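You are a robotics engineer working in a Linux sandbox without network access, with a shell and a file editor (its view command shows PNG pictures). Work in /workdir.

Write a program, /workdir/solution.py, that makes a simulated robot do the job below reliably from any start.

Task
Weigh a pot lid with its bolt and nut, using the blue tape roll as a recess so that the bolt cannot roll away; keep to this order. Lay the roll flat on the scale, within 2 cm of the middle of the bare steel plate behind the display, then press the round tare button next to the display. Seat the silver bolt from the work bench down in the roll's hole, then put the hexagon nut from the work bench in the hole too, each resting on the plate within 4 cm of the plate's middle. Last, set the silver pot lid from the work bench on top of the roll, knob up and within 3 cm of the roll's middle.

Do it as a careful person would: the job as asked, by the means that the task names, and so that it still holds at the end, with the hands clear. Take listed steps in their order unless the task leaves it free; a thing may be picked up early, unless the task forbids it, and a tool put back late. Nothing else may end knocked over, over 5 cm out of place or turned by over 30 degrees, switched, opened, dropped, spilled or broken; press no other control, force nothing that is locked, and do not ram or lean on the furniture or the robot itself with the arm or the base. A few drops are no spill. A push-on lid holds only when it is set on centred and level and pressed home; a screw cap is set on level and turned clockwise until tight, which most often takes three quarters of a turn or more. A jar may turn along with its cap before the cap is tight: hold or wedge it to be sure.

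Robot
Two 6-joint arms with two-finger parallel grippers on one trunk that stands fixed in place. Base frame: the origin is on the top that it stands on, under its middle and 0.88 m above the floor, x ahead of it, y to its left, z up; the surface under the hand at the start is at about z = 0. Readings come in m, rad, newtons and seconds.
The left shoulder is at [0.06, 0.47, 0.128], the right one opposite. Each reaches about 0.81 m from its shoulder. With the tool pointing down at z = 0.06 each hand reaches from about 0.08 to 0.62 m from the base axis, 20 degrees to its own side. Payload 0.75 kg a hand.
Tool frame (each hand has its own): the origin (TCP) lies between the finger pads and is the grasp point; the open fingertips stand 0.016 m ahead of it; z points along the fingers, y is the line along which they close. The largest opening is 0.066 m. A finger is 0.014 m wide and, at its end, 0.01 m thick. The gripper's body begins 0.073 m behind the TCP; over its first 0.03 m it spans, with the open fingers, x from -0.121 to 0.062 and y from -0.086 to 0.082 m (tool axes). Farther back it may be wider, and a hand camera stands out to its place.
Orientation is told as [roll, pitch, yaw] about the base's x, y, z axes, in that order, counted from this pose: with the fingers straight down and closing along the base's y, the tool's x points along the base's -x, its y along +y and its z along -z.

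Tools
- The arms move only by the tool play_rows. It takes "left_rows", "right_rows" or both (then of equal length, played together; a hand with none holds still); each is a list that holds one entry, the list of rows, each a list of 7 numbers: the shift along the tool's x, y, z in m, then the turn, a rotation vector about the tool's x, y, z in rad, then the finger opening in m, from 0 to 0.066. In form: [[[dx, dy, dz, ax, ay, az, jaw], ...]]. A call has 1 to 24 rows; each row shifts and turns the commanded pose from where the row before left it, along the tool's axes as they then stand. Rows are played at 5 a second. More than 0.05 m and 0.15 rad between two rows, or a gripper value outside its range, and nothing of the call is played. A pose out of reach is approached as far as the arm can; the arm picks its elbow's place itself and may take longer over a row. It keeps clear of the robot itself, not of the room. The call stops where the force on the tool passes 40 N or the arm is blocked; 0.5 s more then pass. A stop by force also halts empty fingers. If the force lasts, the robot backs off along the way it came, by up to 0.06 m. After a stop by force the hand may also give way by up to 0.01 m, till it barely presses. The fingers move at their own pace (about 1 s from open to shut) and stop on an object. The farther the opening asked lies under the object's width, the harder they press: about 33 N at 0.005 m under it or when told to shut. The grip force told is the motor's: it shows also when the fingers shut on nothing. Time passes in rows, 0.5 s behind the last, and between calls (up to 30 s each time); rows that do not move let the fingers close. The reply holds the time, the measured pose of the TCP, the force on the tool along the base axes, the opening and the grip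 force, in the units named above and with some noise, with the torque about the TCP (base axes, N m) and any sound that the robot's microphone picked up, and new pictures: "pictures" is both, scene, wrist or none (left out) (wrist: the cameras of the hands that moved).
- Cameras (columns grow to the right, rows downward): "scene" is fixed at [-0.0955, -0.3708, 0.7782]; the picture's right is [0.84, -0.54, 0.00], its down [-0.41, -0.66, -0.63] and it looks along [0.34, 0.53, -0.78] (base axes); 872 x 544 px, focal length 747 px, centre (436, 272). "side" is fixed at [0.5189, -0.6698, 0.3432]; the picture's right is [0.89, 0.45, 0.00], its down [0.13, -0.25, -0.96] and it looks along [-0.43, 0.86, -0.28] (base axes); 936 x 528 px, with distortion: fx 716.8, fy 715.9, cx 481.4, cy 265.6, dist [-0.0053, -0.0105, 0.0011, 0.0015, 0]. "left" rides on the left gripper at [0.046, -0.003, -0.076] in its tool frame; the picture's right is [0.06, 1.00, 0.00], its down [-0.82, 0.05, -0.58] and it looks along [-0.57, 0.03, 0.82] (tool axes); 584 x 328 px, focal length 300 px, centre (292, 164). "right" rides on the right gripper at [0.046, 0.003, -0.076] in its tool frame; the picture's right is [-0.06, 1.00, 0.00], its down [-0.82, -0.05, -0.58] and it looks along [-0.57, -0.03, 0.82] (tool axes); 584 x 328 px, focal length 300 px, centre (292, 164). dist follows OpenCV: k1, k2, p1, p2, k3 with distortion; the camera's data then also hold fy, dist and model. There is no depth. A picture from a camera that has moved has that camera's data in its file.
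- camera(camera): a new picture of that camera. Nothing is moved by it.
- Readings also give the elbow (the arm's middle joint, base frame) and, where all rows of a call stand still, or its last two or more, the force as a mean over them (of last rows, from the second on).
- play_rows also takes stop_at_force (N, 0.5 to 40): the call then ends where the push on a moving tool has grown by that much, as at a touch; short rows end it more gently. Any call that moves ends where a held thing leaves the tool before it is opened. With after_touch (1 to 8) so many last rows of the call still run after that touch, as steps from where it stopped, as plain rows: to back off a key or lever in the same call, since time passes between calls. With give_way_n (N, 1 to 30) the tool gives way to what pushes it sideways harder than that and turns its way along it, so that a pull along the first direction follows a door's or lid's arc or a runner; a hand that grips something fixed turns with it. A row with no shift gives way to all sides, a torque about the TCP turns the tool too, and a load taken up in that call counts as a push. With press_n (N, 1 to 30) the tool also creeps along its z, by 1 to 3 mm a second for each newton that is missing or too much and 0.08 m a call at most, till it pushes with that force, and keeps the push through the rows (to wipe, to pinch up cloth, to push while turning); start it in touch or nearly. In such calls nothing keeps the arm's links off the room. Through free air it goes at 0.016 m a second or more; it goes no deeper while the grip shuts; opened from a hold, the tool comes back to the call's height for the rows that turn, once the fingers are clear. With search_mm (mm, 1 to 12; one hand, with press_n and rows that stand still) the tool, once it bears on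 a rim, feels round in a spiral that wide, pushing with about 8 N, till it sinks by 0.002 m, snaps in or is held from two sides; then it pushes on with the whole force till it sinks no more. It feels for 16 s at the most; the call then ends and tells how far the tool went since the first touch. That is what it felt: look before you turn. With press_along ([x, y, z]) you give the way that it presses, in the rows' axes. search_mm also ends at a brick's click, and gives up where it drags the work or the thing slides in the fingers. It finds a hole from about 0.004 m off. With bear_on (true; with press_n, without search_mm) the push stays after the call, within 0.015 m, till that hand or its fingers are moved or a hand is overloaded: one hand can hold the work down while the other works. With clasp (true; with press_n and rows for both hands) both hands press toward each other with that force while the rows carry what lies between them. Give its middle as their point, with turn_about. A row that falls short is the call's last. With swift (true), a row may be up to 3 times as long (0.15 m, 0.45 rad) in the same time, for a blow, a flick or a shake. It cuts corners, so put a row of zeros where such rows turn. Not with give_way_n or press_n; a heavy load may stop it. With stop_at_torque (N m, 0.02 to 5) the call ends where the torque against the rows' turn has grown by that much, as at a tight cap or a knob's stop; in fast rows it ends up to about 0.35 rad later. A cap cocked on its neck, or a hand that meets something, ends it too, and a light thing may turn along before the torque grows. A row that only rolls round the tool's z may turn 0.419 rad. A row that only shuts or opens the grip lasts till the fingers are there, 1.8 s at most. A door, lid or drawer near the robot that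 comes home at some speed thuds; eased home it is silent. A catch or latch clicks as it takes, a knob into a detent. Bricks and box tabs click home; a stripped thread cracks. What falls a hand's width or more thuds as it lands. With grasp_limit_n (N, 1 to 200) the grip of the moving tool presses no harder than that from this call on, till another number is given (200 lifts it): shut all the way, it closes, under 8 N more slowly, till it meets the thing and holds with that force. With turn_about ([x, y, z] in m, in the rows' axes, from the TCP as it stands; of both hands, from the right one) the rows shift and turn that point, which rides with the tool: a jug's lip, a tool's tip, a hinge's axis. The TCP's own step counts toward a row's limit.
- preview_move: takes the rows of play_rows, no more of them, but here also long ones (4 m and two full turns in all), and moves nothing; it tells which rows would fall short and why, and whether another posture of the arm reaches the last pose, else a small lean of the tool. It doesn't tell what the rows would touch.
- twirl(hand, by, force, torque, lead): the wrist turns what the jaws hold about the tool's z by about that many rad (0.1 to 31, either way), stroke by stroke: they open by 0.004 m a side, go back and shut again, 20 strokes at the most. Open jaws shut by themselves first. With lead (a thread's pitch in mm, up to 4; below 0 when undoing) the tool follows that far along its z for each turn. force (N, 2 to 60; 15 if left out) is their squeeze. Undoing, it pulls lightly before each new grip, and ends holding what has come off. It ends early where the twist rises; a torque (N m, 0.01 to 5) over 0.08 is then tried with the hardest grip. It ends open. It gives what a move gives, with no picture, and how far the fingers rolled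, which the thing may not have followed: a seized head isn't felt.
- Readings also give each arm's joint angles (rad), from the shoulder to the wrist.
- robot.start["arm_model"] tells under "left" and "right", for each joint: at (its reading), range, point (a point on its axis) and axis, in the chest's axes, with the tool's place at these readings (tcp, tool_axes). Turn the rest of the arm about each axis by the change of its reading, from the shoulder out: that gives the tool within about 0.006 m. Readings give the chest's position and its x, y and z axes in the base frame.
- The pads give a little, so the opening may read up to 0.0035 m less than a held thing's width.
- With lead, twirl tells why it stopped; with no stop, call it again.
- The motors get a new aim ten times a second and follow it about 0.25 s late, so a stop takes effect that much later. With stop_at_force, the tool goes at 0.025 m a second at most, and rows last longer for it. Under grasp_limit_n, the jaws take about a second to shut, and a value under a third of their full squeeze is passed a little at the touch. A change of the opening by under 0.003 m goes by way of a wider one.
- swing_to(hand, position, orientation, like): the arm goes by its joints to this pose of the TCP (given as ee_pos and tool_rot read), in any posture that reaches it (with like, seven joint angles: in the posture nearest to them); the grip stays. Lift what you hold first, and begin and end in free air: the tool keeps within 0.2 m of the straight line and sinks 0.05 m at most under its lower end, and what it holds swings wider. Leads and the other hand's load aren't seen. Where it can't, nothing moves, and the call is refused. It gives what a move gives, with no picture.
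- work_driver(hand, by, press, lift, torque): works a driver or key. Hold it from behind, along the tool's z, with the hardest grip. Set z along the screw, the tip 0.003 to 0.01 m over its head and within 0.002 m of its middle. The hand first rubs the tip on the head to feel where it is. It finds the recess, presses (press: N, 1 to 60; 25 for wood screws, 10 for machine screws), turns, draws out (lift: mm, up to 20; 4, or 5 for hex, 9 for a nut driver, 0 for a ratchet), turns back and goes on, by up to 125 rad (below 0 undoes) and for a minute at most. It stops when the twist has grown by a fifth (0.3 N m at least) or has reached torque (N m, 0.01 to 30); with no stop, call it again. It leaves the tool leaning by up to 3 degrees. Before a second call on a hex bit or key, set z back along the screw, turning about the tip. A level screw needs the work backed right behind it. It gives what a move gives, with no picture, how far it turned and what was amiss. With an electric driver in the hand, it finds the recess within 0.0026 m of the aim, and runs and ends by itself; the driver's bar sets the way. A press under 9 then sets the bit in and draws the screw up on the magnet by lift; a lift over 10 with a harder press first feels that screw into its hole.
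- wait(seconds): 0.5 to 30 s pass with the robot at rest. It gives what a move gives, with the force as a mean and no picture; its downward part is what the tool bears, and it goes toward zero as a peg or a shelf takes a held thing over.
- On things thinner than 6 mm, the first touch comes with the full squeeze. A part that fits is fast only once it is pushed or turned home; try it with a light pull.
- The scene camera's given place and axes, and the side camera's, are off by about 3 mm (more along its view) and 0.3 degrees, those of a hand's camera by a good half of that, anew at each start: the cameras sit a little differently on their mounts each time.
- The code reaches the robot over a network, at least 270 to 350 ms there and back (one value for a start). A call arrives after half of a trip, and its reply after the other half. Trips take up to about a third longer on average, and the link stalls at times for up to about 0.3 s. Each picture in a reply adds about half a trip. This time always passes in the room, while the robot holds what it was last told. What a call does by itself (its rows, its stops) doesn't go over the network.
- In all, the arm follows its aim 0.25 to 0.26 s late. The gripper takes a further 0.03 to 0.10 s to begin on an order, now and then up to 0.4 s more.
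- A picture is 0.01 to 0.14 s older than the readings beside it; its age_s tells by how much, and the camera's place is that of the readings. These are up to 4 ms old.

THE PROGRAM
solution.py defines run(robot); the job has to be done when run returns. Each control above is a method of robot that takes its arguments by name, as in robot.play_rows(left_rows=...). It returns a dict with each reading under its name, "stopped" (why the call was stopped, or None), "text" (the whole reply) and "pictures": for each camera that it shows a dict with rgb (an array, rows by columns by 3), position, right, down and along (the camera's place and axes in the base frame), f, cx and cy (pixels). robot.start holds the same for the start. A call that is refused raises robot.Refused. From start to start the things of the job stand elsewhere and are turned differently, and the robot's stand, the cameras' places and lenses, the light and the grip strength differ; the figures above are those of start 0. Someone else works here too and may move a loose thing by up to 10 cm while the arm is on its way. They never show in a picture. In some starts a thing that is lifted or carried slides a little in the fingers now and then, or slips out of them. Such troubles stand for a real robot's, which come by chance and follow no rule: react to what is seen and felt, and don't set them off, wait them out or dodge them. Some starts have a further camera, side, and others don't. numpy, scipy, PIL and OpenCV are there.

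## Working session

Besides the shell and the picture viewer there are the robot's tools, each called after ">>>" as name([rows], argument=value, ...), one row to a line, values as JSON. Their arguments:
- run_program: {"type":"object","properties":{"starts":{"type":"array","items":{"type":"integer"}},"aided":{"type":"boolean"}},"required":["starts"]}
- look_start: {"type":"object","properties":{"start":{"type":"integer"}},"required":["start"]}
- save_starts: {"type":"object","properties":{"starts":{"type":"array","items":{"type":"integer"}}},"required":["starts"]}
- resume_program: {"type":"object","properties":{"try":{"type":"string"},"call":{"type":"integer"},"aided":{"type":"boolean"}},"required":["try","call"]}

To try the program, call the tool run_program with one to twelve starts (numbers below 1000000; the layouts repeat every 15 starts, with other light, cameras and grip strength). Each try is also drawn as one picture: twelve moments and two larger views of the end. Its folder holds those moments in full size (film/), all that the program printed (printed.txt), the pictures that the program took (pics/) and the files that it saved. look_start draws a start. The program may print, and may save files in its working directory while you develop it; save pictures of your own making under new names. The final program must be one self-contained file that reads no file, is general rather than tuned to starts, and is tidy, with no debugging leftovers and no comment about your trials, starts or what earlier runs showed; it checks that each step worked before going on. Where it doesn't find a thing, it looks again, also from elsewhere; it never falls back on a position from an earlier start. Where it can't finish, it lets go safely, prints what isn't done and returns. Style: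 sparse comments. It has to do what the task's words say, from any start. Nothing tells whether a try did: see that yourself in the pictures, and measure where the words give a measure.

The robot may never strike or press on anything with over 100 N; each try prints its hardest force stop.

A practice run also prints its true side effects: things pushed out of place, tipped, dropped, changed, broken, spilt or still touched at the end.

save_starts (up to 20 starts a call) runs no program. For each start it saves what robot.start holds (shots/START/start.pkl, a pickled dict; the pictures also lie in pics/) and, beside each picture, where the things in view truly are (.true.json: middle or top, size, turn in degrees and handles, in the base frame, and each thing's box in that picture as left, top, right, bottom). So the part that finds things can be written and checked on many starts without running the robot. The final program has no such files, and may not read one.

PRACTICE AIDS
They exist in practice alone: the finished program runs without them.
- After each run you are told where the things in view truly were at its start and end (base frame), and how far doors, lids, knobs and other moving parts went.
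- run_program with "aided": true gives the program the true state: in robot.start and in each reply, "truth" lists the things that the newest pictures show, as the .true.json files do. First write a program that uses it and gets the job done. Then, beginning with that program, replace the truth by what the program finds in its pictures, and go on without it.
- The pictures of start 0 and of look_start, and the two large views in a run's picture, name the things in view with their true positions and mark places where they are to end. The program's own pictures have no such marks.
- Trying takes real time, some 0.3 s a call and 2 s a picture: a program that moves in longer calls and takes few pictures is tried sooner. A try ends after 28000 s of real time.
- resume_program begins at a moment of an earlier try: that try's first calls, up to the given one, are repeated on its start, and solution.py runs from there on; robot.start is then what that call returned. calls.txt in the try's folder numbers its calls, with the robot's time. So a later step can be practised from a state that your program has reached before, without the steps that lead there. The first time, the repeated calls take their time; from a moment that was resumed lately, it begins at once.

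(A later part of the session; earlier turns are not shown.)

View /tmp/a.png

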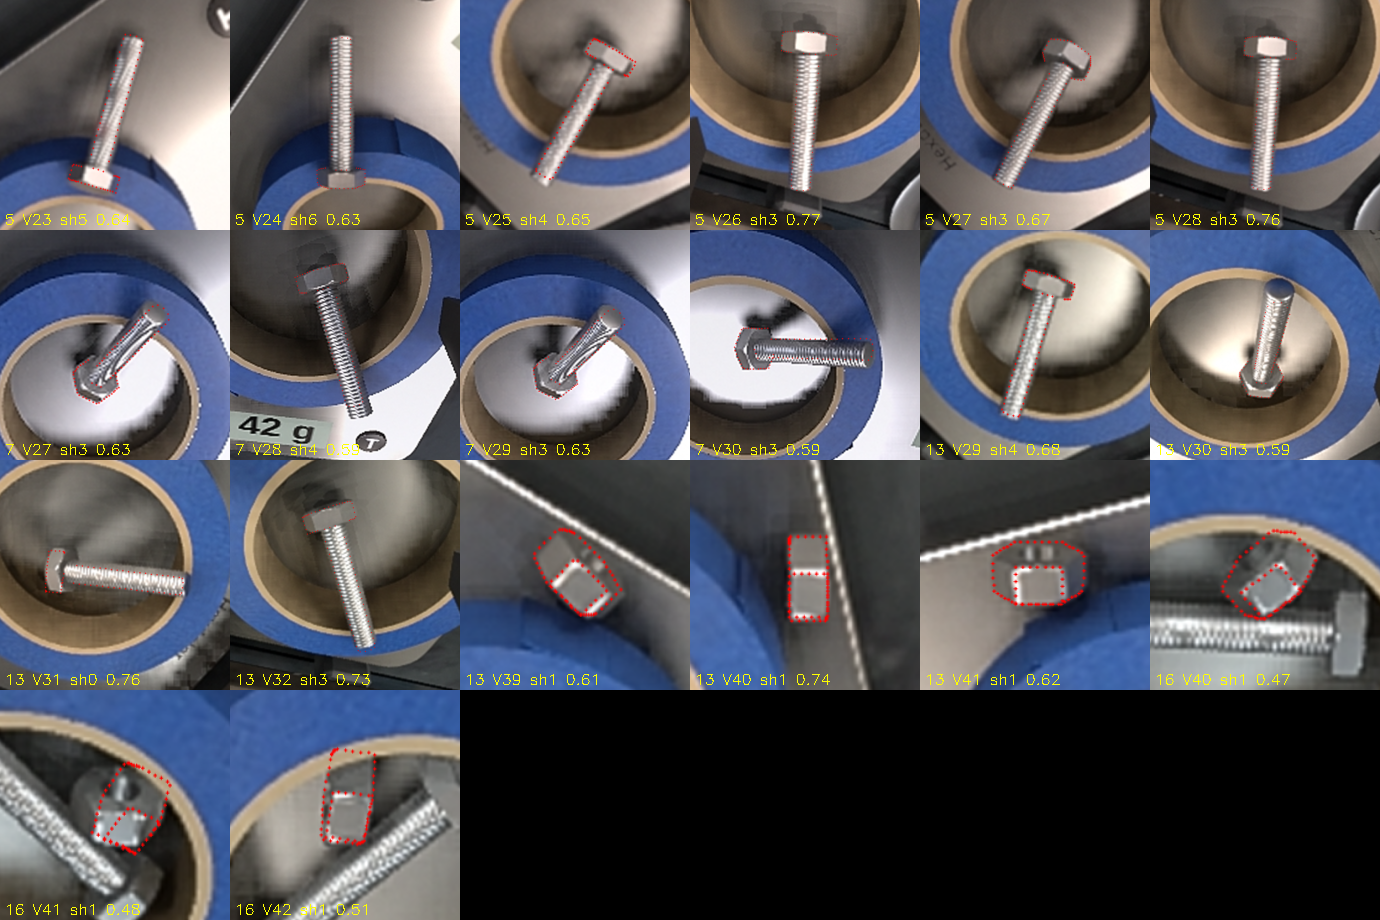

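```bash
cd /workdir; wc -l src/*; cat build.sh; cat src/a_head.py src/b_things.py
```

```text
  128 src/a_head.py
  172 src/b_things.py
  169 src/c_see.py
   89 src/d_kin.py
  173 src/e_arm.py
  399 src/f_job.py
 1130 total
#!/bin/bash
# build.sh [trace|moves]: concatenates src into solution.py
cd /workdir; cat src/[a-z]_*.py > solution.py
if [ -n "$1" ]; then echo "_MOVES = $([ $1 = moves ] && echo True || echo False)" >> solution.py; cat dev/trace.py >> solution.py; fi
python3 -c "import ast;ast.parse(open('solution.py').read())" && wc -l solution.py
"""Weigh a pot lid with its bolt and nut, with a tape roll as a recess.

Things are found by fitting their outlines to the pictures. Each arm first learns its
joint offsets from views of the scale, so that its camera and fingers agree with the room.
Poses are 4 x 4 matrices in the base frame; a thing's origin is the middle of its underside.
"""
from collections import namedtuple
from contextlib import suppress
from copy import copy
from itertools import product
from operator import attrgetter

import cv2
import numpy as np
from scipy.optimize import least_squares
from scipy.spatial.transform import Rotation

UP = np.array([0.0, 0.0, 1.0])
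DOWN = np.diag([-1.0, 1.0, -1.0])
BENCH = (0.03, 0.45, -0.56, 0.56)
WIDE, TIP = 0.066, 0.016


class Mishap(Exception):
    """A step went wrong and can be tried again."""


class Trouble(Exception):
    """The job cannot go on."""


# ---------------------------------------------------------------- geometry

def rot(vector):
    return Rotation.from_rotvec(vector).as_matrix()


def rotvec(matrix):
    return Rotation.from_matrix(matrix).as_rotvec()


def frame(position, axes=np.eye(3)):
    pose = np.eye(4)
    pose[:3, :3], pose[:3, 3] = axes, position
    return pose


def level(position, yaw=0.0):
    return frame(position, rot(UP * yaw))


def hand_pose(tip, yaw=0.0, lean=0.0):
    """The tool's pose with the fingertips at tip, pointing down and leaning ahead."""
    axes = rot(UP * yaw) @ rot([0, -lean, 0]) @ DOWN
    return frame(tip - TIP * axes[:, 2], axes)


def apply(pose, points):
    return np.asarray(points) @ pose[:3, :3].T + pose[:3, 3]


def inverse(pose):
    return frame(-pose[:3, :3].T @ pose[:3, 3], pose[:3, :3].T)


def nudged(pose, twist):
    return frame(pose[:3, 3] + twist[:3], rot(twist[3:]) @ pose[:3, :3])


def twist_between(a, b):
    return np.r_[b[:3, 3] - a[:3, 3], rotvec(b[:3, :3] @ a[:3, :3].T)]


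def raised(pose, height):
    return frame(pose[:3, 3] + UP * height, pose[:3, :3])


def yaw_of(pose):
    return np.arctan2(pose[1, 0], pose[0, 0])


def tilt_of(pose):
    return np.arccos(np.clip(pose[2, 2], -1, 1))


def square(position, half):
    return position[0] - half, position[0] + half, position[1] - half, position[1] + half


def apart(a, b):
    return np.linalg.norm(a[:2, 3] - b[:2, 3])


def heading(yaw):
    return np.array([np.cos(yaw), np.sin(yaw), 0.0])


def wrap(angle, period=2 * np.pi):
    return (angle + period / 2) % period - period / 2


def arc(radius, z, count, start=0.0, end=2 * np.pi, centre=(0.0, 0.0)):
    a = np.linspace(start, end, count + 1)
    return np.c_[centre[0] + radius * np.cos(a), centre[1] + radius * np.sin(a), np.full(len(a), z)]


def along(line, step):
    """Rows of point and direction, spread over a polyline."""
    line = np.asarray(line, float)
    run = np.r_[0, np.cumsum(np.linalg.norm(np.diff(line, axis=0), axis=1))]
    count = max(1, round(run[-1] / step))
    at = (np.arange(count) + 0.5) * run[-1] / count
    piece = np.searchsorted(run, at) - 1
    way = (line[piece + 1] - line[piece]) / (run[piece + 1] - run[piece])[:, None]
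    return np.c_[line[piece] + way * (at - run[piece])[:, None], way]


def circle(radius, z, count, centre=(0.0, 0.0)):
    points = arc(radius, z, count, centre=centre)[:-1]
    return np.c_[points, np.cross(UP, points - [*centre, z]) / radius]


def silhouette(points, eye, step):
    """The outline of a small convex body as seen from the eye."""
    across = np.linalg.svd((eye - points.mean(0))[None])[2][1:]
    hull = cv2.convexHull(np.float32(points @ across.T * 1000), returnPoints=False)[:, 0]
    return along(points[np.r_[hull, hull[0]]], step)


# ---------------------------------------------------------------- the things

def ramp(value, low, high):
    return float(np.clip((value - low) / (high - low), 0, 1))


def silver(colours):
    return 1 - ramp(np.median((colours.max(1) + 10) / (colours.min(1) + 10)), 1.35, 1.7) if len(colours) else 0.0


class Thing:
    """The model of a thing.

    outline: edges to fit; layers: level edges to search for; body, around: where its colour is judged;
    blocks: its solid parts (x, half length, half width, rounding, top); pinch: where the fingertips go.
    """

    turns, grain, hole, berth = [0.0], 0.0, -1.0, -0.04
    small = odd = propped = False
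    alike, jitters = np.radians(np.arange(0, 360, 15)), [level(point) for point in [0, *arc(0.004, 0, 6)[:-1]]]

    def gap(self, pose, points, floor=0.0):
        """The distance of each point from the parts that stand over the floor."""
        x, y, z = np.moveaxis(apply(inverse(pose), points), -1, 0)
        gap = np.ones_like(x)
        for middle, length, width, rounding, top in self.blocks:
            if pose[2, 3] + top > floor + 0.005:
                a, b = np.abs(x - middle) - length, np.abs(y) - width
                plan = np.hypot(np.maximum(a, 0), np.maximum(b, 0)) + np.minimum(np.maximum(a, b), 0)
                gap = np.minimum(gap, np.max([plan - rounding, self.hole - plan, z - top], axis=0))
        return gap

    def edges(self, eye):
        return self.outline

    def variants(self, pose):
        return [pose]

    def likeness(self, view, pose):
        body, around = view.colours(apply(pose, self.body)), view.colours(apply(pose, self.around))
        return self.judge(body, around, pose[2, 3]) if min(len(body), len(around)) >= 4 else 0.0

    def judge(self, body, around, floor):
        grey = around.mean(1)
        ground = np.median(grey)
        unrest = np.percentile(np.abs(grey - ground), 65) + 0.06 * ground + 1
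        contrast = ramp((np.percentile(body.mean(1), 40) - ground) / unrest, 0.5, 5)
        # On the steel plate a steel part need not be lighter than its ground.
        return silver(body) * (0.7 + 0.3 * contrast if abs(floor - Scale.height) < 0.004 else contrast)


class Scale(Thing):
    name, height, size, grid, turns = "scale", 0.018, 0.14, 0.0025, np.radians(np.arange(0, 360, 4))
    plate = np.array([0.018, 0.0, 0.018])
    button = np.array([-0.0857, -0.055, 0.021])
    corners = [arc(0.02, 0.017, 6, k * np.pi / 2, (k + 1) * np.pi / 2, (x * 0.0895, y * 0.0645))
               for k, (x, y) in enumerate([(1, 1), (-1, 1), (-1, -1), (1, -1)])]
    display = np.array([[x * 0.012, y * 0.03, 0] for x, y in [(1, 1), (-1, 1), (-1, -1), (1, -1), (1, 1)]]) + [-0.0857, 0, 0.018]
    outline = np.vstack([along(np.vstack(corners + [corners[0][:1]]), 0.007), along(display, 0.003),
                         circle(0.009, 0.019, 16, button[:2])])
    layers = [(0.018, outline)]
    blocks = [(0, 0.09, 0.065, 0.02, height)]
    distance, sure = 0.33, 0.5

    def variants(self, pose):
        return [pose, pose @ level(0, np.pi)]

    def likeness(self, view, pose):
        return 1.0


class Roll(Thing):
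    name, height, size, grid = "roll", 0.025, 0.06, 0.0015
    outer, core, hole = 0.056, 0.0412, 0.0378
    top = np.vstack([circle(outer, height, 64), circle(core, height, 48), circle(hole, height, 32)])
    layers = [(height, top[:112])]
    body, around = arc(0.049, height, 48), arc(0.0395, height, 48)
    blocks = [(0, 0, 0, outer, height)]
    pinches, width, slack = [(0, 0.047, 0.005), (0, -0.047, 0.005)], 0.0175, 0.01
    distance, sure = 0.23, 0.55

    def edges(self, eye):
        foot = circle(self.outer, 0.0, 48)
        return np.vstack([self.top, foot[foot[:, :2] @ eye[:2] > 2 * self.outer ** 2]])

    def judge(self, body, around, floor):
        blue, core = (np.log((c[:, 2] + 5) / (c[:, 0] + 5)) for c in (body, around))
        return ramp(np.percentile(blue, 60) - np.percentile(core, 40), 0.1, 0.5)


class Lid(Thing):
    name, height, size, grid = "lid", 0.062, 0.092, 0.002
    radius, knob, hollow = 0.0875, 0.019, 0.016
    layers = [(0.0035, circle(radius, 0.0035, 80)), (0.0145, circle(0.0695, 0.0145, 48)), (0.056, circle(knob, 0.056, 24))]
    outline = np.vstack([edges for _, edges in layers] + [circle(0.015, 0.0605, 16)])
    body = np.vstack([arc(0.079, 0.006, 40), arc(0.05, 0.018, 40)])
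    blocks = [(0, 0, 0, radius, 0.012), (0, 0, 0, 0.072, 0.03), (0, 0, 0, knob, height)]
    pinches, width, slack = [(0, 0, 0.04)], 0.038, 0.014
    distance, sure = 0.26, 0.42

    def likeness(self, view, pose):
        return silver(view.colours(apply(pose, self.body)))


class Nut(Thing):
    name, height, size, grid, turns = "nut", 0.008, 0.012, 0.0007, np.radians(np.arange(0, 60, 10))
    jitters = [level(point) for point in [0, *arc(0.0025, 0, 6)[:-1]]]
    outline = np.vstack([along(arc(0.0098, 0.0073, 6), 0.0019), circle(0.0042, height, 14)])
    layers = [(height, outline)]
    body, around = arc(0.0066, height, 18), np.vstack([arc(0.014, 0.005, 18), arc(0.018, 0.005, 18)])
    blocks, hull = [(0, 0, 0, 0.0095, height)], arc(0.0095, 0.004, 6)
    pinches, width, slack = [(0, 0, 0.002)], 0.016, 0.008
    distance, sure, small, alike, berth = 0.2, 0.58, True, np.radians(np.arange(0, 360, 60)), 0.003


class NutOnEdge(Nut):
    height, turns, alike, odd = 0.016, np.radians(np.arange(0, 180, 12)), [0.0, np.pi], True
    hull = np.vstack([arc(0.0093, y, 6)[:, [0, 2, 1]] for y in (-0.0038, 0.0038)]) + 0.008 * UP
    crest = along(hull[[1, 2, 9, 8, 1]], 0.0015)
    layers = [(height, crest), (0.01, silhouette(hull, UP, 0.0015))]
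    body = np.array(list(product([-0.003, 0, 0.003], [-0.002, 0, 0.002], [height])))
    pinches, width = [(0, 0, 0.004)], 0.008

    def edges(self, eye):
        return np.vstack([silhouette(self.hull, eye, 0.0015), self.crest])


class Bolt(Thing):
    """It lies along x with its head behind; at a pitch of its own, one end is propped up."""

    name, height, size, grid, turns = "bolt", 0.017, 0.034, 0.001, np.radians(np.arange(0, 360, 9))
    jitters = [level([x, y, 0], turn) for x, y, turn in product((-0.002, 0.002), (-0.002, 0, 0.002), (-0.05, 0.05))]
    head = np.vstack([arc(0.0096, x, 6)[:, [2, 0, 1]] for x in (-0.028, -0.022)])
    shank = np.vstack([arc(0.0037, x, 16)[:, [2, 0, 1]] for x in (-0.022, 0.028)])
    neck = along([[-0.0215, -0.003, 0.0042], [-0.0215, 0.003, 0.0042]], 0.002)
    flanks = np.array(list(product(np.linspace(0.019, 0.03, 5), np.r_[-0.011:-0.006:0.0015, 0.0065:0.012:0.0015], [0.001])))
    blocks = [(0, 0.024, 0, 0.005, 0.013), (-0.025, 0.003, 0.009, 0.001, height)]
    width, slack, grain = 0.0095, 0.01, 0.0013
    distance, sure, small, alike, berth = 0.2, 0.48, True, [0.0, np.pi], -0.002

    def __init__(self, pitch=0.066):
        self.odd = self.propped = abs(pitch) > 0.1
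        middle = max(0.028 * np.sin(pitch) + 0.005 * np.cos(pitch), -0.028 * np.sin(pitch) + 0.0085 * np.cos(pitch))
        self.axis = frame(UP * middle, rot([0, pitch, 0]))
        self.body = apply(self.axis, np.linspace(-0.026, 0.026, 27)[:, None] * [1, 0, 0])
        ends = [arc(0.014, 0, 10, -np.pi / 2, np.pi / 2, (0.022, 0)), arc(0.016, 0, 10, np.pi / 2, 1.5 * np.pi, (-0.024, 0))]
        self.around = np.vstack([apply(self.axis, np.vstack(ends)), self.body[::3] + [0, 0.012, 0], self.body[::3] - [0, 0.012, 0]])
        self.hull = apply(self.axis, np.vstack([self.head, self.shank[::4]]))
        self.pinches = [apply(self.axis, [x, 0, 0]) - 0.005 * UP for x in (-0.003, -0.011, 0.007, 0.016)]
        edges = self.edges(UP * 10)
        parts = np.array_split(edges[edges[:, 2].argsort()], 3 if self.propped else 1)
        self.layers = [(part[:, 2].mean() + 0.001, part) for part in parts]

    def edges(self, eye):
        head, shank = (silhouette(part, apply(inverse(self.axis), eye), step) for part, step in ((self.head, 0.0016), (self.shank, 0.0024)))
        joined = (head[:, 0] > -0.025) & (np.abs(head[:, 1]) < 0.006) & (np.abs(head[:, 3]) < 0.7)
        edges = np.vstack([head[~joined], shank[shank[:, 0] > -0.018], self.neck])
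        return np.c_[apply(self.axis, edges[:, :3]), edges[:, 3:] @ self.axis[:3, :3].T]

    def variants(self, pose):
        return [pose] if self.propped else [pose, pose @ level([0.004, 0, 0], np.pi)]

    def likeness(self, view, pose):
        head, tip = (view.unrest(apply(pose @ self.axis, self.flanks * [end, 1, 1])) for end in (-1, 1))
        return super().likeness(view, pose) * (1 - 0.3 * ramp(tip / head, 1.1, 1.5) * (not self.propped))


SCALE, ROLL, LID, NUT, BOLT = Scale(), Roll(), Lid(), Nut(), Bolt()
# The postures in which each thing may come to lie.
SHAPES = {"scale": [SCALE], "roll": [ROLL], "lid": [LID], "nut": [NUT, NutOnEdge()],
          "bolt": [BOLT] + [Bolt(pitch) for pitch in np.radians([-60, -46, -33, -21, 23, 35])]}
```

```bash
cd /workdir; cat src/c_see.py src/d_kin.py
```

```text
# ---------------------------------------------------------------- seeing

Match = namedtuple("Match", "pose merit score seen likeness information")
merit = attrgetter("merit")
FAINT = 0.018


def edge_field(rgb, valid, coarse=1.0):
    """Per pixel: the doubled-angle direction of the colour gradient, and its squared strength."""
    image = cv2.GaussianBlur(rgb.astype(np.float32), (0, 0), 0.8 * coarse)
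    light = cv2.GaussianBlur(image.mean(2), (0, 0), 4 * coarse) + 25
    gx, gy = (cv2.Sobel(image, cv2.CV_32F, *d) * coarse / (8 * light[..., None]) for d in ((1, 0), (0, 1)))
    xx, yy, xy = (gx * gx).mean(2), (gy * gy).mean(2), (gx * gy).mean(2)
    return np.dstack([xx - yy, 2 * xy, xx + yy]) * valid[..., None].astype(np.float32)


def highlights(rgb):
    """How far each pixel is lighter than the ground about it, from 0 to 1."""
    grey = rgb.min(2)
    return np.clip((np.log((grey + 10.0) / (cv2.medianBlur(grey, 41) + 10.0)) - 0.1) / 0.5, 0, 1).astype(np.float32)


def sample(image, pixels, method=cv2.INTER_LINEAR):
    pixels = (pixels - 0.5).astype(np.float32)
    return cv2.remap(image, pixels[..., 0], pixels[..., 1], method)


class View:
    """A picture with its camera's pose."""

    def __init__(self, picture, pose=None):
        self.rgb = np.ascontiguousarray(picture["rgb"])
        self.pose = camera_pose(picture) if pose is None else pose
        self.focal = np.array([picture["f"], picture.get("fy", picture["f"])])
        self.centre = np.array([picture["cx"], picture["cy"]])
        self.dist = picture.get("dist")
        self.valid = np.zeros(self.rgb.shape[:2], np.uint8)
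        self.valid[2:-2, 2:-2] = 1
        self.fields = {}

    def without(self, *bodies):
        """The same view, blind where these convex bodies stand."""
        view = copy(self)
        view.valid, view.fields = self.valid.copy(), {}
        for points in bodies:
            ahead = points[(points - self.pose[:3, 3]) @ self.pose[:3, 2] > 0.005]
            cv2.fillConvexPoly(view.valid, cv2.convexHull(np.int32(self.project(ahead))), 0)
        return view

    def project(self, points):
        local = (points - self.pose[:3, 3]) @ self.pose[:3, :3]
        x, y = np.moveaxis(local[..., :2] / np.maximum(local[..., 2:], 1e-3), -1, 0)
        if self.dist is not None:
            k1, k2, p1, p2, k3 = self.dist
            r2 = x * x + y * y
            k = 1 + np.polyval([k3, k2, k1, 0], np.minimum(r2, 1))
            x, y = x * k + 2 * p1 * x * y + p2 * (r2 + 2 * x * x), y * k + p1 * (r2 + 2 * y * y) + 2 * p2 * x * y
        return np.clip(np.stack([x, y], -1) * self.focal + self.centre, -5000, 5000)

    def shows(self, points):
        return sample(self.valid, self.project(points)[None], cv2.INTER_NEAREST)[0] > 0

    def colours(self, points):
        return sample(self.rgb, self.project(points)[None])[0][self.shows(points)].astype(float)

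    def field(self, coarse):
        if coarse not in self.fields:
            self.fields[coarse] = edge_field(self.rgb, self.valid, coarse)
        return self.fields[coarse]

    def unrest(self, points):
        """The mean strength of the edges at these points."""
        return np.sqrt(sample(self.field(1.0), self.project(points)[None])[0, :, 2]).mean() + 0.003

    def candidates(self, thing, area, floor=0.0, count=4, turns=None, allowed=None):
        """The level poses in an area (x0, x1, y0, y1) where the thing's outline matches best."""
        turns, bright = thing.turns if turns is None else turns, thing.small and floor != SCALE.height
        step, pad = thing.grid, int((thing.size + 0.009) / thing.grid) + 1
        xs, ys = (np.arange(lo - pad * step, hi + (pad + 1) * step, step) for lo, hi in (area[:2], area[2:]))
        x, y = np.meshgrid(xs, ys)
        places = np.dstack([x, y, np.full_like(x, floor)])[pad:-pad, pad:-pad]
        possible = allowed(places) if allowed else True
        if not np.any(possible):
            return []
        scores = np.zeros((len(turns), *places.shape[:2]), np.float32)
        for z, edges in thing.layers:
            pixels = self.project(np.dstack([x, y, np.full_like(x, floor + z)]))
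            image = sample(self.rgb, pixels, cv2.INTER_CUBIC)
            valid = cv2.erode(sample(self.valid, pixels, cv2.INTER_NEAREST), np.ones((3, 3)))
            field = edge_field(image, valid)
            field = cv2.GaussianBlur(field[..., :2] / (field[..., 2:] + (3 * FAINT) ** 2), (0, 0), 0.8)
            if bright:
                field = np.dstack([field, highlights(image) * valid])
            for score, turn in zip(scores, turns):
                stencil = np.zeros((2 * pad + 1, 2 * pad + 1, field.shape[2]), np.float32)
                cells = lambda points: tuple((np.rint((points @ rot(UP * turn).T)[:, 1::-1] / step).astype(int) + pad).T)
                angle = 2 * (np.arctan2(edges[:, 3], -edges[:, 4]) + turn)
                np.add.at(stencil[..., :2], cells(edges[:, :3]), np.c_[np.cos(angle), np.sin(angle)])
                if bright:
                    np.add.at(stencil[..., 2], cells(thing.body), 0.6 * len(edges) / len(thing.body))
                    np.add.at(stencil[..., 2], cells(thing.around), -0.9 * len(edges) / len(thing.around))
                score += cv2.matchTemplate(field, stencil, cv2.TM_CCORR)
        best, found = scores.max(0) * possible, []
        while len(found) < count and best.max() > 0:
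            row, column = np.unravel_index(best.argmax(), best.shape)
            found.append(level(places[row, column], turns[scores[:, row, column].argmax()]))
            cv2.circle(best, (int(column), int(row)), 6, 0, -1)
        return found

    def measure(self, thing, pose, reach, coarse):
        """For each outline point in view: how it moves with the pose, and the nearest edge's offset and strength."""
        edges = thing.edges(apply(inverse(pose), self.pose[:3, 3]))
        points = apply(pose, edges[:, :3])
        shown = self.shows(points)
        if shown.sum() < 8:
            return None
        points, ways = points[shown], edges[shown, 3:] @ pose[:3, :3].T
        pixels = self.project(points)
        slope = (self.project(points[:, None] + 1e-4 * np.eye(3)) - pixels[:, None]) / 1e-4
        normal = np.einsum("ni,nij->nj", ways, slope)[:, ::-1] * [1, -1]
        normal /= np.linalg.norm(normal, axis=1, keepdims=True) + 1e-9
        shift = np.einsum("nij,nj->ni", slope, normal) / coarse
        steps = np.arange(-reach - 0.5, reach + 0.6, 0.5)
        field = sample(self.field(coarse), pixels[:, None] + coarse * normal[:, None] * steps[:, None], cv2.INTER_CUBIC)
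        u, v = normal.T[..., None]
        square = field[..., 0] * (u * u - v * v) + field[..., 1] * 2 * u * v
        profile = np.sqrt(np.maximum(2 * square - field[..., 2], 0))
        before, here, after = profile[:, :-2], profile[:, 1:-1], profile[:, 2:]
        peaks = np.where((here >= before) & (here > after), here, 0)
        pick = np.arange(len(points)), (np.sqrt(peaks) * np.exp(-0.7 * (steps[1:-1] / reach) ** 2)).argmax(1)
        bend = np.minimum(before[pick] - 2 * here[pick] + after[pick], -1e-9)
        offset = steps[1:-1][pick[1]] + np.clip(0.25 * (before[pick] - after[pick]) / bend, -0.25, 0.25)
        strength = peaks[pick] ** 2 / (peaks[pick] ** 2 + FAINT ** 2)
        return np.c_[shift, np.cross(points - pose[:3, 3], shift)], offset, strength, shown.mean()

    def fit(self, thing, pose, spread, reach=4):
        """Pulls the outline onto the picture's edges; spread is the doubt in pose (shifts, then turns)."""
        prior, twist = np.diag(np.asarray(spread, float) ** -2), np.zeros(6)
        coarse = max(1.0, round(2 * thing.grain * self.focal[0] / np.linalg.norm((pose - self.pose)[:3, 3])) / 2)
        for reach in np.maximum(np.round(reach * np.array([1, 1, 0.7, 0.5, 0.3, 0, 0])), 2):
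            found = self.measure(thing, nudged(pose, twist), reach, coarse)
            if found is None:
                return Match(pose, 0.0, 0.0, 0.0, 0.0, None)
            slope, offset, strength, seen = found
            change = np.zeros(6)
            for width in reach * np.array([0.8, 0.5, 0.3]):
                weight = strength / (1 + ((offset - slope @ change) / width) ** 2) ** 2
                information = slope.T @ (slope * weight[:, None])
                change = np.linalg.solve(information + prior, slope.T @ (weight * offset) - prior @ twist)
            twist += change
        score = np.mean(strength * np.exp(-((offset - slope @ change) / 1.3) ** 2))
        pose = nudged(pose, twist)
        likeness, whole = thing.likeness(self, pose), min(1, (seen / 0.78) ** 2 if thing.small else seen / 0.38)
        return Match(pose, score * (0.3 + 0.7 * likeness) * whole, score, seen, likeness, information)


def camera_pose(picture):
    axes = np.c_[picture["right"], picture["down"], picture["along"]]
    return frame(picture["position"], Rotation.from_matrix(axes).as_matrix())


def finger_points(jaw, side, margin=0.0, heights=(0.0, 0.012, 0.024, 0.04, 0.058, 0.07)):
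    """Corners of one wedge-shaped finger in the tool frame, at some heights over its tip."""
    return np.array([[sx * (0.0052 + 0.37 * min(h, 0.064) + margin),
                      side * (jaw / 2 + (0.0015 + 0.38 * h + margin if outer else -margin)),
                      0.016 - h + (margin if h == 0 else 0)]
                     for h in heights for sx in (-1, 1) for outer in (0, 1)])


# ---------------------------------------------------------------- the arms

JOINTS = [0, 1, 3, 4, 5, 6]


class Chain:
    """The kinematics of one arm."""

    def __init__(self, start, hand):
        model, chest = start["arm_model"][hand], np.array(start["chest position"])
        self.home, self.limits, axes, points = (np.array(model[k])[JOINTS] for k in ("at", "range", "axis", "point"))
        self.axes, self.points = axes / np.linalg.norm(axes, axis=1, keepdims=True), points + chest
        self.tool = frame(model["tcp"] + chest, Rotation.from_matrix(np.array(model["tool_axes"]).T).as_matrix())

    def forward(self, angles, slopes=False):
        link, axes, points = np.eye(4), [], []
        for turn, axis, point in zip(rot(self.axes * (angles - self.home)[:, None]), self.axes, self.points):
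            axes.append(link[:3, :3] @ axis)
            points.append(apply(link, point))
            link = link @ frame(point - turn @ point, turn)
        pose = link @ self.tool
        return (pose, np.c_[np.cross(axes, pose[:3, 3] - points), axes].T) if slopes else pose

    def solve(self, pose, angles):
        for _ in range(25):
            now, slope = self.forward(angles, True)
            error = twist_between(now, pose)
            if np.abs(error).max() < 3e-5:
                return angles
            step = np.linalg.solve(slope.T @ slope + 1e-5 * np.eye(6), slope.T @ error)
            angles = np.clip(angles + step * min(1, 0.5 / np.abs(step).max()), *self.limits.T)
        return None


class Calibration:
    """Joint offsets, the camera's seat on the hand and a level shift of the arm, learnt from sightings."""

    SPREAD = np.r_[0.025, 0.012, 0.02, 0.05, 0.04, 0.05, [0.0015] * 3, [0.003] * 3, 0.006, 0.006, 0.01]
    JITTER = np.diag(np.r_[[0.0006] * 3, [0.003] * 3] ** 2)

    def __init__(self, chain, lens):
        self.chain, self.nominal = chain, lens
        self.values, self.sightings = np.zeros(15), {}

    def tool(self, angles, values=None):
        v = self.values if values is None else values
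        return level([v[12], v[13], 0], v[14]) @ self.chain.forward(angles + v[:6])

    def lens(self, values=None):
        return nudged(self.nominal, (self.values if values is None else values)[6:12])

    def angles(self, pose, near):
        v = self.values
        angles = self.chain.solve(inverse(level([v[12], v[13], 0], v[14])) @ pose, near + v[:6])
        return None if angles is None else angles - v[:6]

    def misfit(self, values):
        errors = [weight @ twist_between(truth, self.tool(angles, values) @ self.lens(values) @ seen)
                  for angles, seen, truth, weight in self.sightings.values()]
        return np.concatenate(errors + [values / self.SPREAD])

    def sight(self, angles, view, scale):
        """Fits the scale in one view, afresh, and learns from that; returns the fit's merit."""
        view.pose = self.tool(angles) @ self.lens()
        if self.sightings:
            match = view.fit(SCALE, scale, [0.004] * 3 + [0.02] * 3, 7)
        else:
            turns, spread = yaw_of(scale) + np.radians(np.arange(-10, 11, 2.5)), [0.03, 0.03, 0.015, 0.08, 0.08, 0.1]
            guesses = view.candidates(SCALE, square(scale[:3, 3], 0.05), turns=turns) + [scale]
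            match = max((view.fit(SCALE, view.fit(SCALE, guess, spread, 8).pose, spread, 6) for guess in guesses), key=merit)
        if match.merit > SCALE.sure:
            doubt = np.linalg.inv(match.information / 2 + np.eye(6)) + self.JITTER
            self.sightings[view] = angles, inverse(view.pose) @ match.pose, scale, np.linalg.cholesky(np.linalg.inv(doubt)).T
            self.values = least_squares(self.misfit, self.values, x_scale=self.SPREAD, loss="soft_l1", f_scale=2, ftol=1e-3).x
        return match.merit

    def learn(self, shots, scale):
        """Goes twice through the shots (joint angles and view); returns how well the result fits each."""
        for angles, view in shots * 2:
            self.sight(angles, view, scale)
        for angles, view in shots:
            view.pose = self.tool(angles) @ self.lens()
        return [view.fit(SCALE, scale, [0.0003] * 3 + [0.001] * 3, 3).merit for _, view in shots]


def read_pose(reply, hand):
    return frame(reply[hand + "_ee_pos"], Rotation.from_euler("xyz", reply[hand + "_tool_rot"]).as_matrix() @ DOWN)
```

```bash
cd /workdir; cat src/e_arm.py
```

```text
def rows_between(a, b, jaw):
    shift, turn = (b - a)[:3, 3], rotvec(a[:3, :3].T @ b[:3, :3])
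    count = int(max(np.linalg.norm(shift) / 0.045, np.linalg.norm(turn) / 0.14)) + 1
    return [[*(a[:3, :3] @ rot(turn * k / count)).T @ shift / count, *turn / count, jaw] for k in range(count)]


class Arm:
    """Moves one arm along straight lines, with a lead that makes up for sag and joint friction."""

    # Command minus reading of a joint that turns back, then forth; the shoulder's is per metre of reach.
    LEAD = np.array([[-0.0025, -0.085, -0.013, -0.005, -0.0045, -0.0035], [0.0025, -0.003, 0.004, 0.005, 0.0045, 0.0035]])
    LEEWAY = np.array([0.008, 0.04, 0.02, 0.012, 0.012, 0.012])
    REACH, WRIST, CRUISE = 0.584, 0.2, 0.115

    def __init__(self, robot, hand):
        self.robot, self.hand = robot, hand
        self.chain = Chain(robot.start, hand)
        self.shoulder = self.chain.points[1]
        lens = inverse(read_pose(robot.start, hand)) @ camera_pose(robot.start["pictures"][hand])
        self.model = Calibration(self.chain, lens)
        self.lead, self.way = self.LEAD.copy(), np.zeros(6, int)
        self.jaw, self.held, self.parked, self.adrift = WIDE, 0.0, False, False
        self.command = read_pose(robot.start, hand)
        self.read(robot.start)

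    def read(self, reply):
        rough = np.array(reply[self.hand + "_joint angles"])[JOINTS]
        exact = self.chain.solve(read_pose(reply, self.hand), rough)
        self.angles, self.opening = rough if exact is None else exact, reply[self.hand + "_opening"]

    @property
    def pose(self):
        return self.model.tool(self.angles)

    def bearing(self, position):
        return np.arctan2(position[..., 1] - self.shoulder[1], position[..., 0] - self.shoulder[0])

    def strain(self, poses):
        """How far the wrist is from the shoulder, and how far it is rolled, at each pose."""
        wrist = poses[..., :3, 3] - self.WRIST * poses[..., :3, 2]
        roll = wrap(self.bearing(wrist) - np.arctan2(-poses[..., 1, 0], -poses[..., 0, 0]))
        return np.linalg.norm(wrist - self.shoulder, axis=-1), roll

    def solve(self, pose):
        """The joint angles for a pose, with the elbow bent and the wrist unflipped, or None."""
        sense = self.chain.axes[0, 2]
        seed = np.array([sense * self.bearing(pose[:3, 3]), 0.2, 1.4, 0.0, 1.5, sense * self.strain(pose)[1]])
        angles = self.model.angles(pose, seed)
        if angles is None or angles[2] < 0.4 or abs(angles[3]) > 1.2 or angles[4] < 0.15:
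            return None
        return angles if (np.abs(self.chain.limits - angles[:, None]) > 0.06).all() else None

    def gain(self, angles):
        return np.array([1, np.linalg.norm(self.chain.forward(angles)[:2, 3] - self.shoulder[:2]), 1, 1, 1, 1])

    def heed(self, reply):
        self.read(reply)
        self.parked = False
        if reply["stopped"]:
            self.command, self.adrift = read_pose(reply, self.hand), True
        if self.opening < self.held / 2:
            self.held = 0.0
            raise Mishap("it slipped out of the fingers")
        if reply["stopped"]:
            raise Mishap(reply["stopped"])
        return reply

    def play(self, rows, **options):
        parts = [np.array(rows[first:first + 24], float).tolist() for first in range(0, len(rows), 24)]
        return [self.heed(self.robot.play_rows(**{self.hand + "_rows": [part]}, **options)) for part in parts][-1]

    def swing(self, angles):
        """Goes by the joints; this also makes the commanded pose known again after a stop."""
        goal = self.chain.forward(angles)
        turn = Rotation.from_matrix(goal[:3, :3] @ DOWN).as_euler("xyz")
        self.heed(self.robot.swing_to(hand=self.hand, position=goal[:3, 3].tolist(), orientation=turn.tolist(),
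                                      like=np.insert(angles, 2, 0).tolist()))
        self.command, self.adrift = goal, False

    def rest(self, count=1):
        return [[0.0] * 6 + [self.jaw]] * count

    def move(self, goal, step=0.025, tolerance=0.02):
        """Goes straight to a pose; tells whether it got there."""
        start, end = self.pose, self.solve(goal)
        if end is None:
            raise Mishap("out of reach")
        count = int(max(np.linalg.norm((goal - start)[:3, 3]) / step, np.abs(end - self.angles).max() / 0.11)) + 1
        rows, command, way, mark = [], self.command, self.way, self.angles
        for share in np.arange(1, count + 1) / count:
            angles = self.angles + share * (end - self.angles)
            angles = self.model.angles(frame((start + share * (goal - start))[:3, 3], self.model.tool(angles)[:3, :3]), angles)
            if angles is None:
                raise Mishap("the way is out of reach")
            turned = np.abs(angles - mark) > 0.0012
            way, mark = np.where(turned, angles > mark, way), np.where(turned, angles, mark)
            aim = angles + self.lead[way, range(6)] * self.gain(angles)
            rows += rows_between(command, self.chain.forward(aim), self.jaw)
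            command = self.chain.forward(aim)
        self.command, self.way = command, way
        self.play(rows + self.rest())
        if self.pose[2, 3] - goal[2, 3] > tolerance or apart(self.pose, goal) > 0.025:
            return False
        self.lead[way, range(6)] = (aim - self.angles) / self.gain(self.angles)
        self.lead = np.clip(self.lead, self.LEAD - self.LEEWAY, self.LEAD + self.LEEWAY)
        return True

    def rise(self, height):
        """Straight up to a height, or as far as the arm reaches."""
        for z in np.arange(height, self.pose[2, 3] + 0.004, -0.008):
            goal = raised(self.pose, z - self.pose[2, 3])
            if self.solve(goal) is not None:
                self.move(goal, 0.015)
                break
        if self.adrift:
            self.swing(self.angles)

    def travel(self, goal, height=CRUISE):
        """Up, across and down."""
        over = goal
        if apart(self.pose, goal) > 0.02 or np.linalg.norm(twist_between(self.pose, goal)[3:]) > 0.3:
            self.rise(height)
            over = raised(goal, max(height - goal[2, 3], 0))
            while self.solve(over) is None and over[2, 3] > goal[2, 3] + 0.008:
                over = raised(over, -0.008)
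        if not all(self.move(pose) for pose in ([over, goal] if over[2, 3] > goal[2, 3] + 0.002 else [goal])):
            raise Mishap("something is in the way")

    def lower(self, goal, heights):
        """Sinks by stages, each making up for the error of the last; tells whether the way was free."""
        heights = [height for height in heights if goal[2, 3] + height < self.pose[2, 3] - 0.005] or heights[-1:]
        return all(self.move(raised(goal, height), 0.007, 0.005 if stage else 0.008) for stage, height in enumerate(heights))

    def touch(self, depth, give):
        """Creeps down by depth at most, till the tool trails its command by give; tells whether it did."""
        start = self.pose[2, 3]
        for drop in np.arange(1, 30) * 0.002:
            before, self.command = self.command, raised(self.command, -0.002)
            self.play(rows_between(before, self.command, self.jaw))
            sunk = start - self.pose[2, 3]
            if drop - sunk > give or sunk > depth:
                break
        return drop - sunk > give

    def grip(self, jaw):
        self.held, jaw = 0.0, min(jaw, WIDE)
        if abs(jaw - self.jaw) > 0.003:
            self.jaw = jaw
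            self.play(self.rest(2))

    def look(self):
        """The hand camera's view, blind to the fingers."""
        picture = self.play(self.rest(), pictures="wrist")["pictures"][self.hand]
        fingers = [apply(self.pose, finger_points(self.opening, side, 0.002)) for side in (-1, 1)]
        return View(picture, self.pose @ self.model.lens()).without(*fingers)

    def viewpoint(self, target, distance, turn=0.0):
        """A pose in reach from which the target shows between the open fingers, or None."""
        sight = self.model.nominal[:3, 3] + distance * np.array([-0.41, 0, 0.91])
        for lean in np.arange(0, 0.65, 0.1):
            axes = hand_pose(target, self.bearing(target) + turn, lean)[:3, :3]
            pose = frame(target - axes @ sight, axes)
            pose = raised(pose, max(self.CRUISE - pose[2, 3], 0))
            if self.strain(pose)[0] < self.REACH and self.solve(pose) is not None:
                return pose

    def park(self):
        if not self.parked:
            self.rise(0.17)
            self.swing(self.solve(frame(self.shoulder * [1, 0.9, 0] + [0.16, 0, 0.28], DOWN)))
            self.way, self.parked = np.array([0, 0, 1, 0, 0, 0]), True
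```

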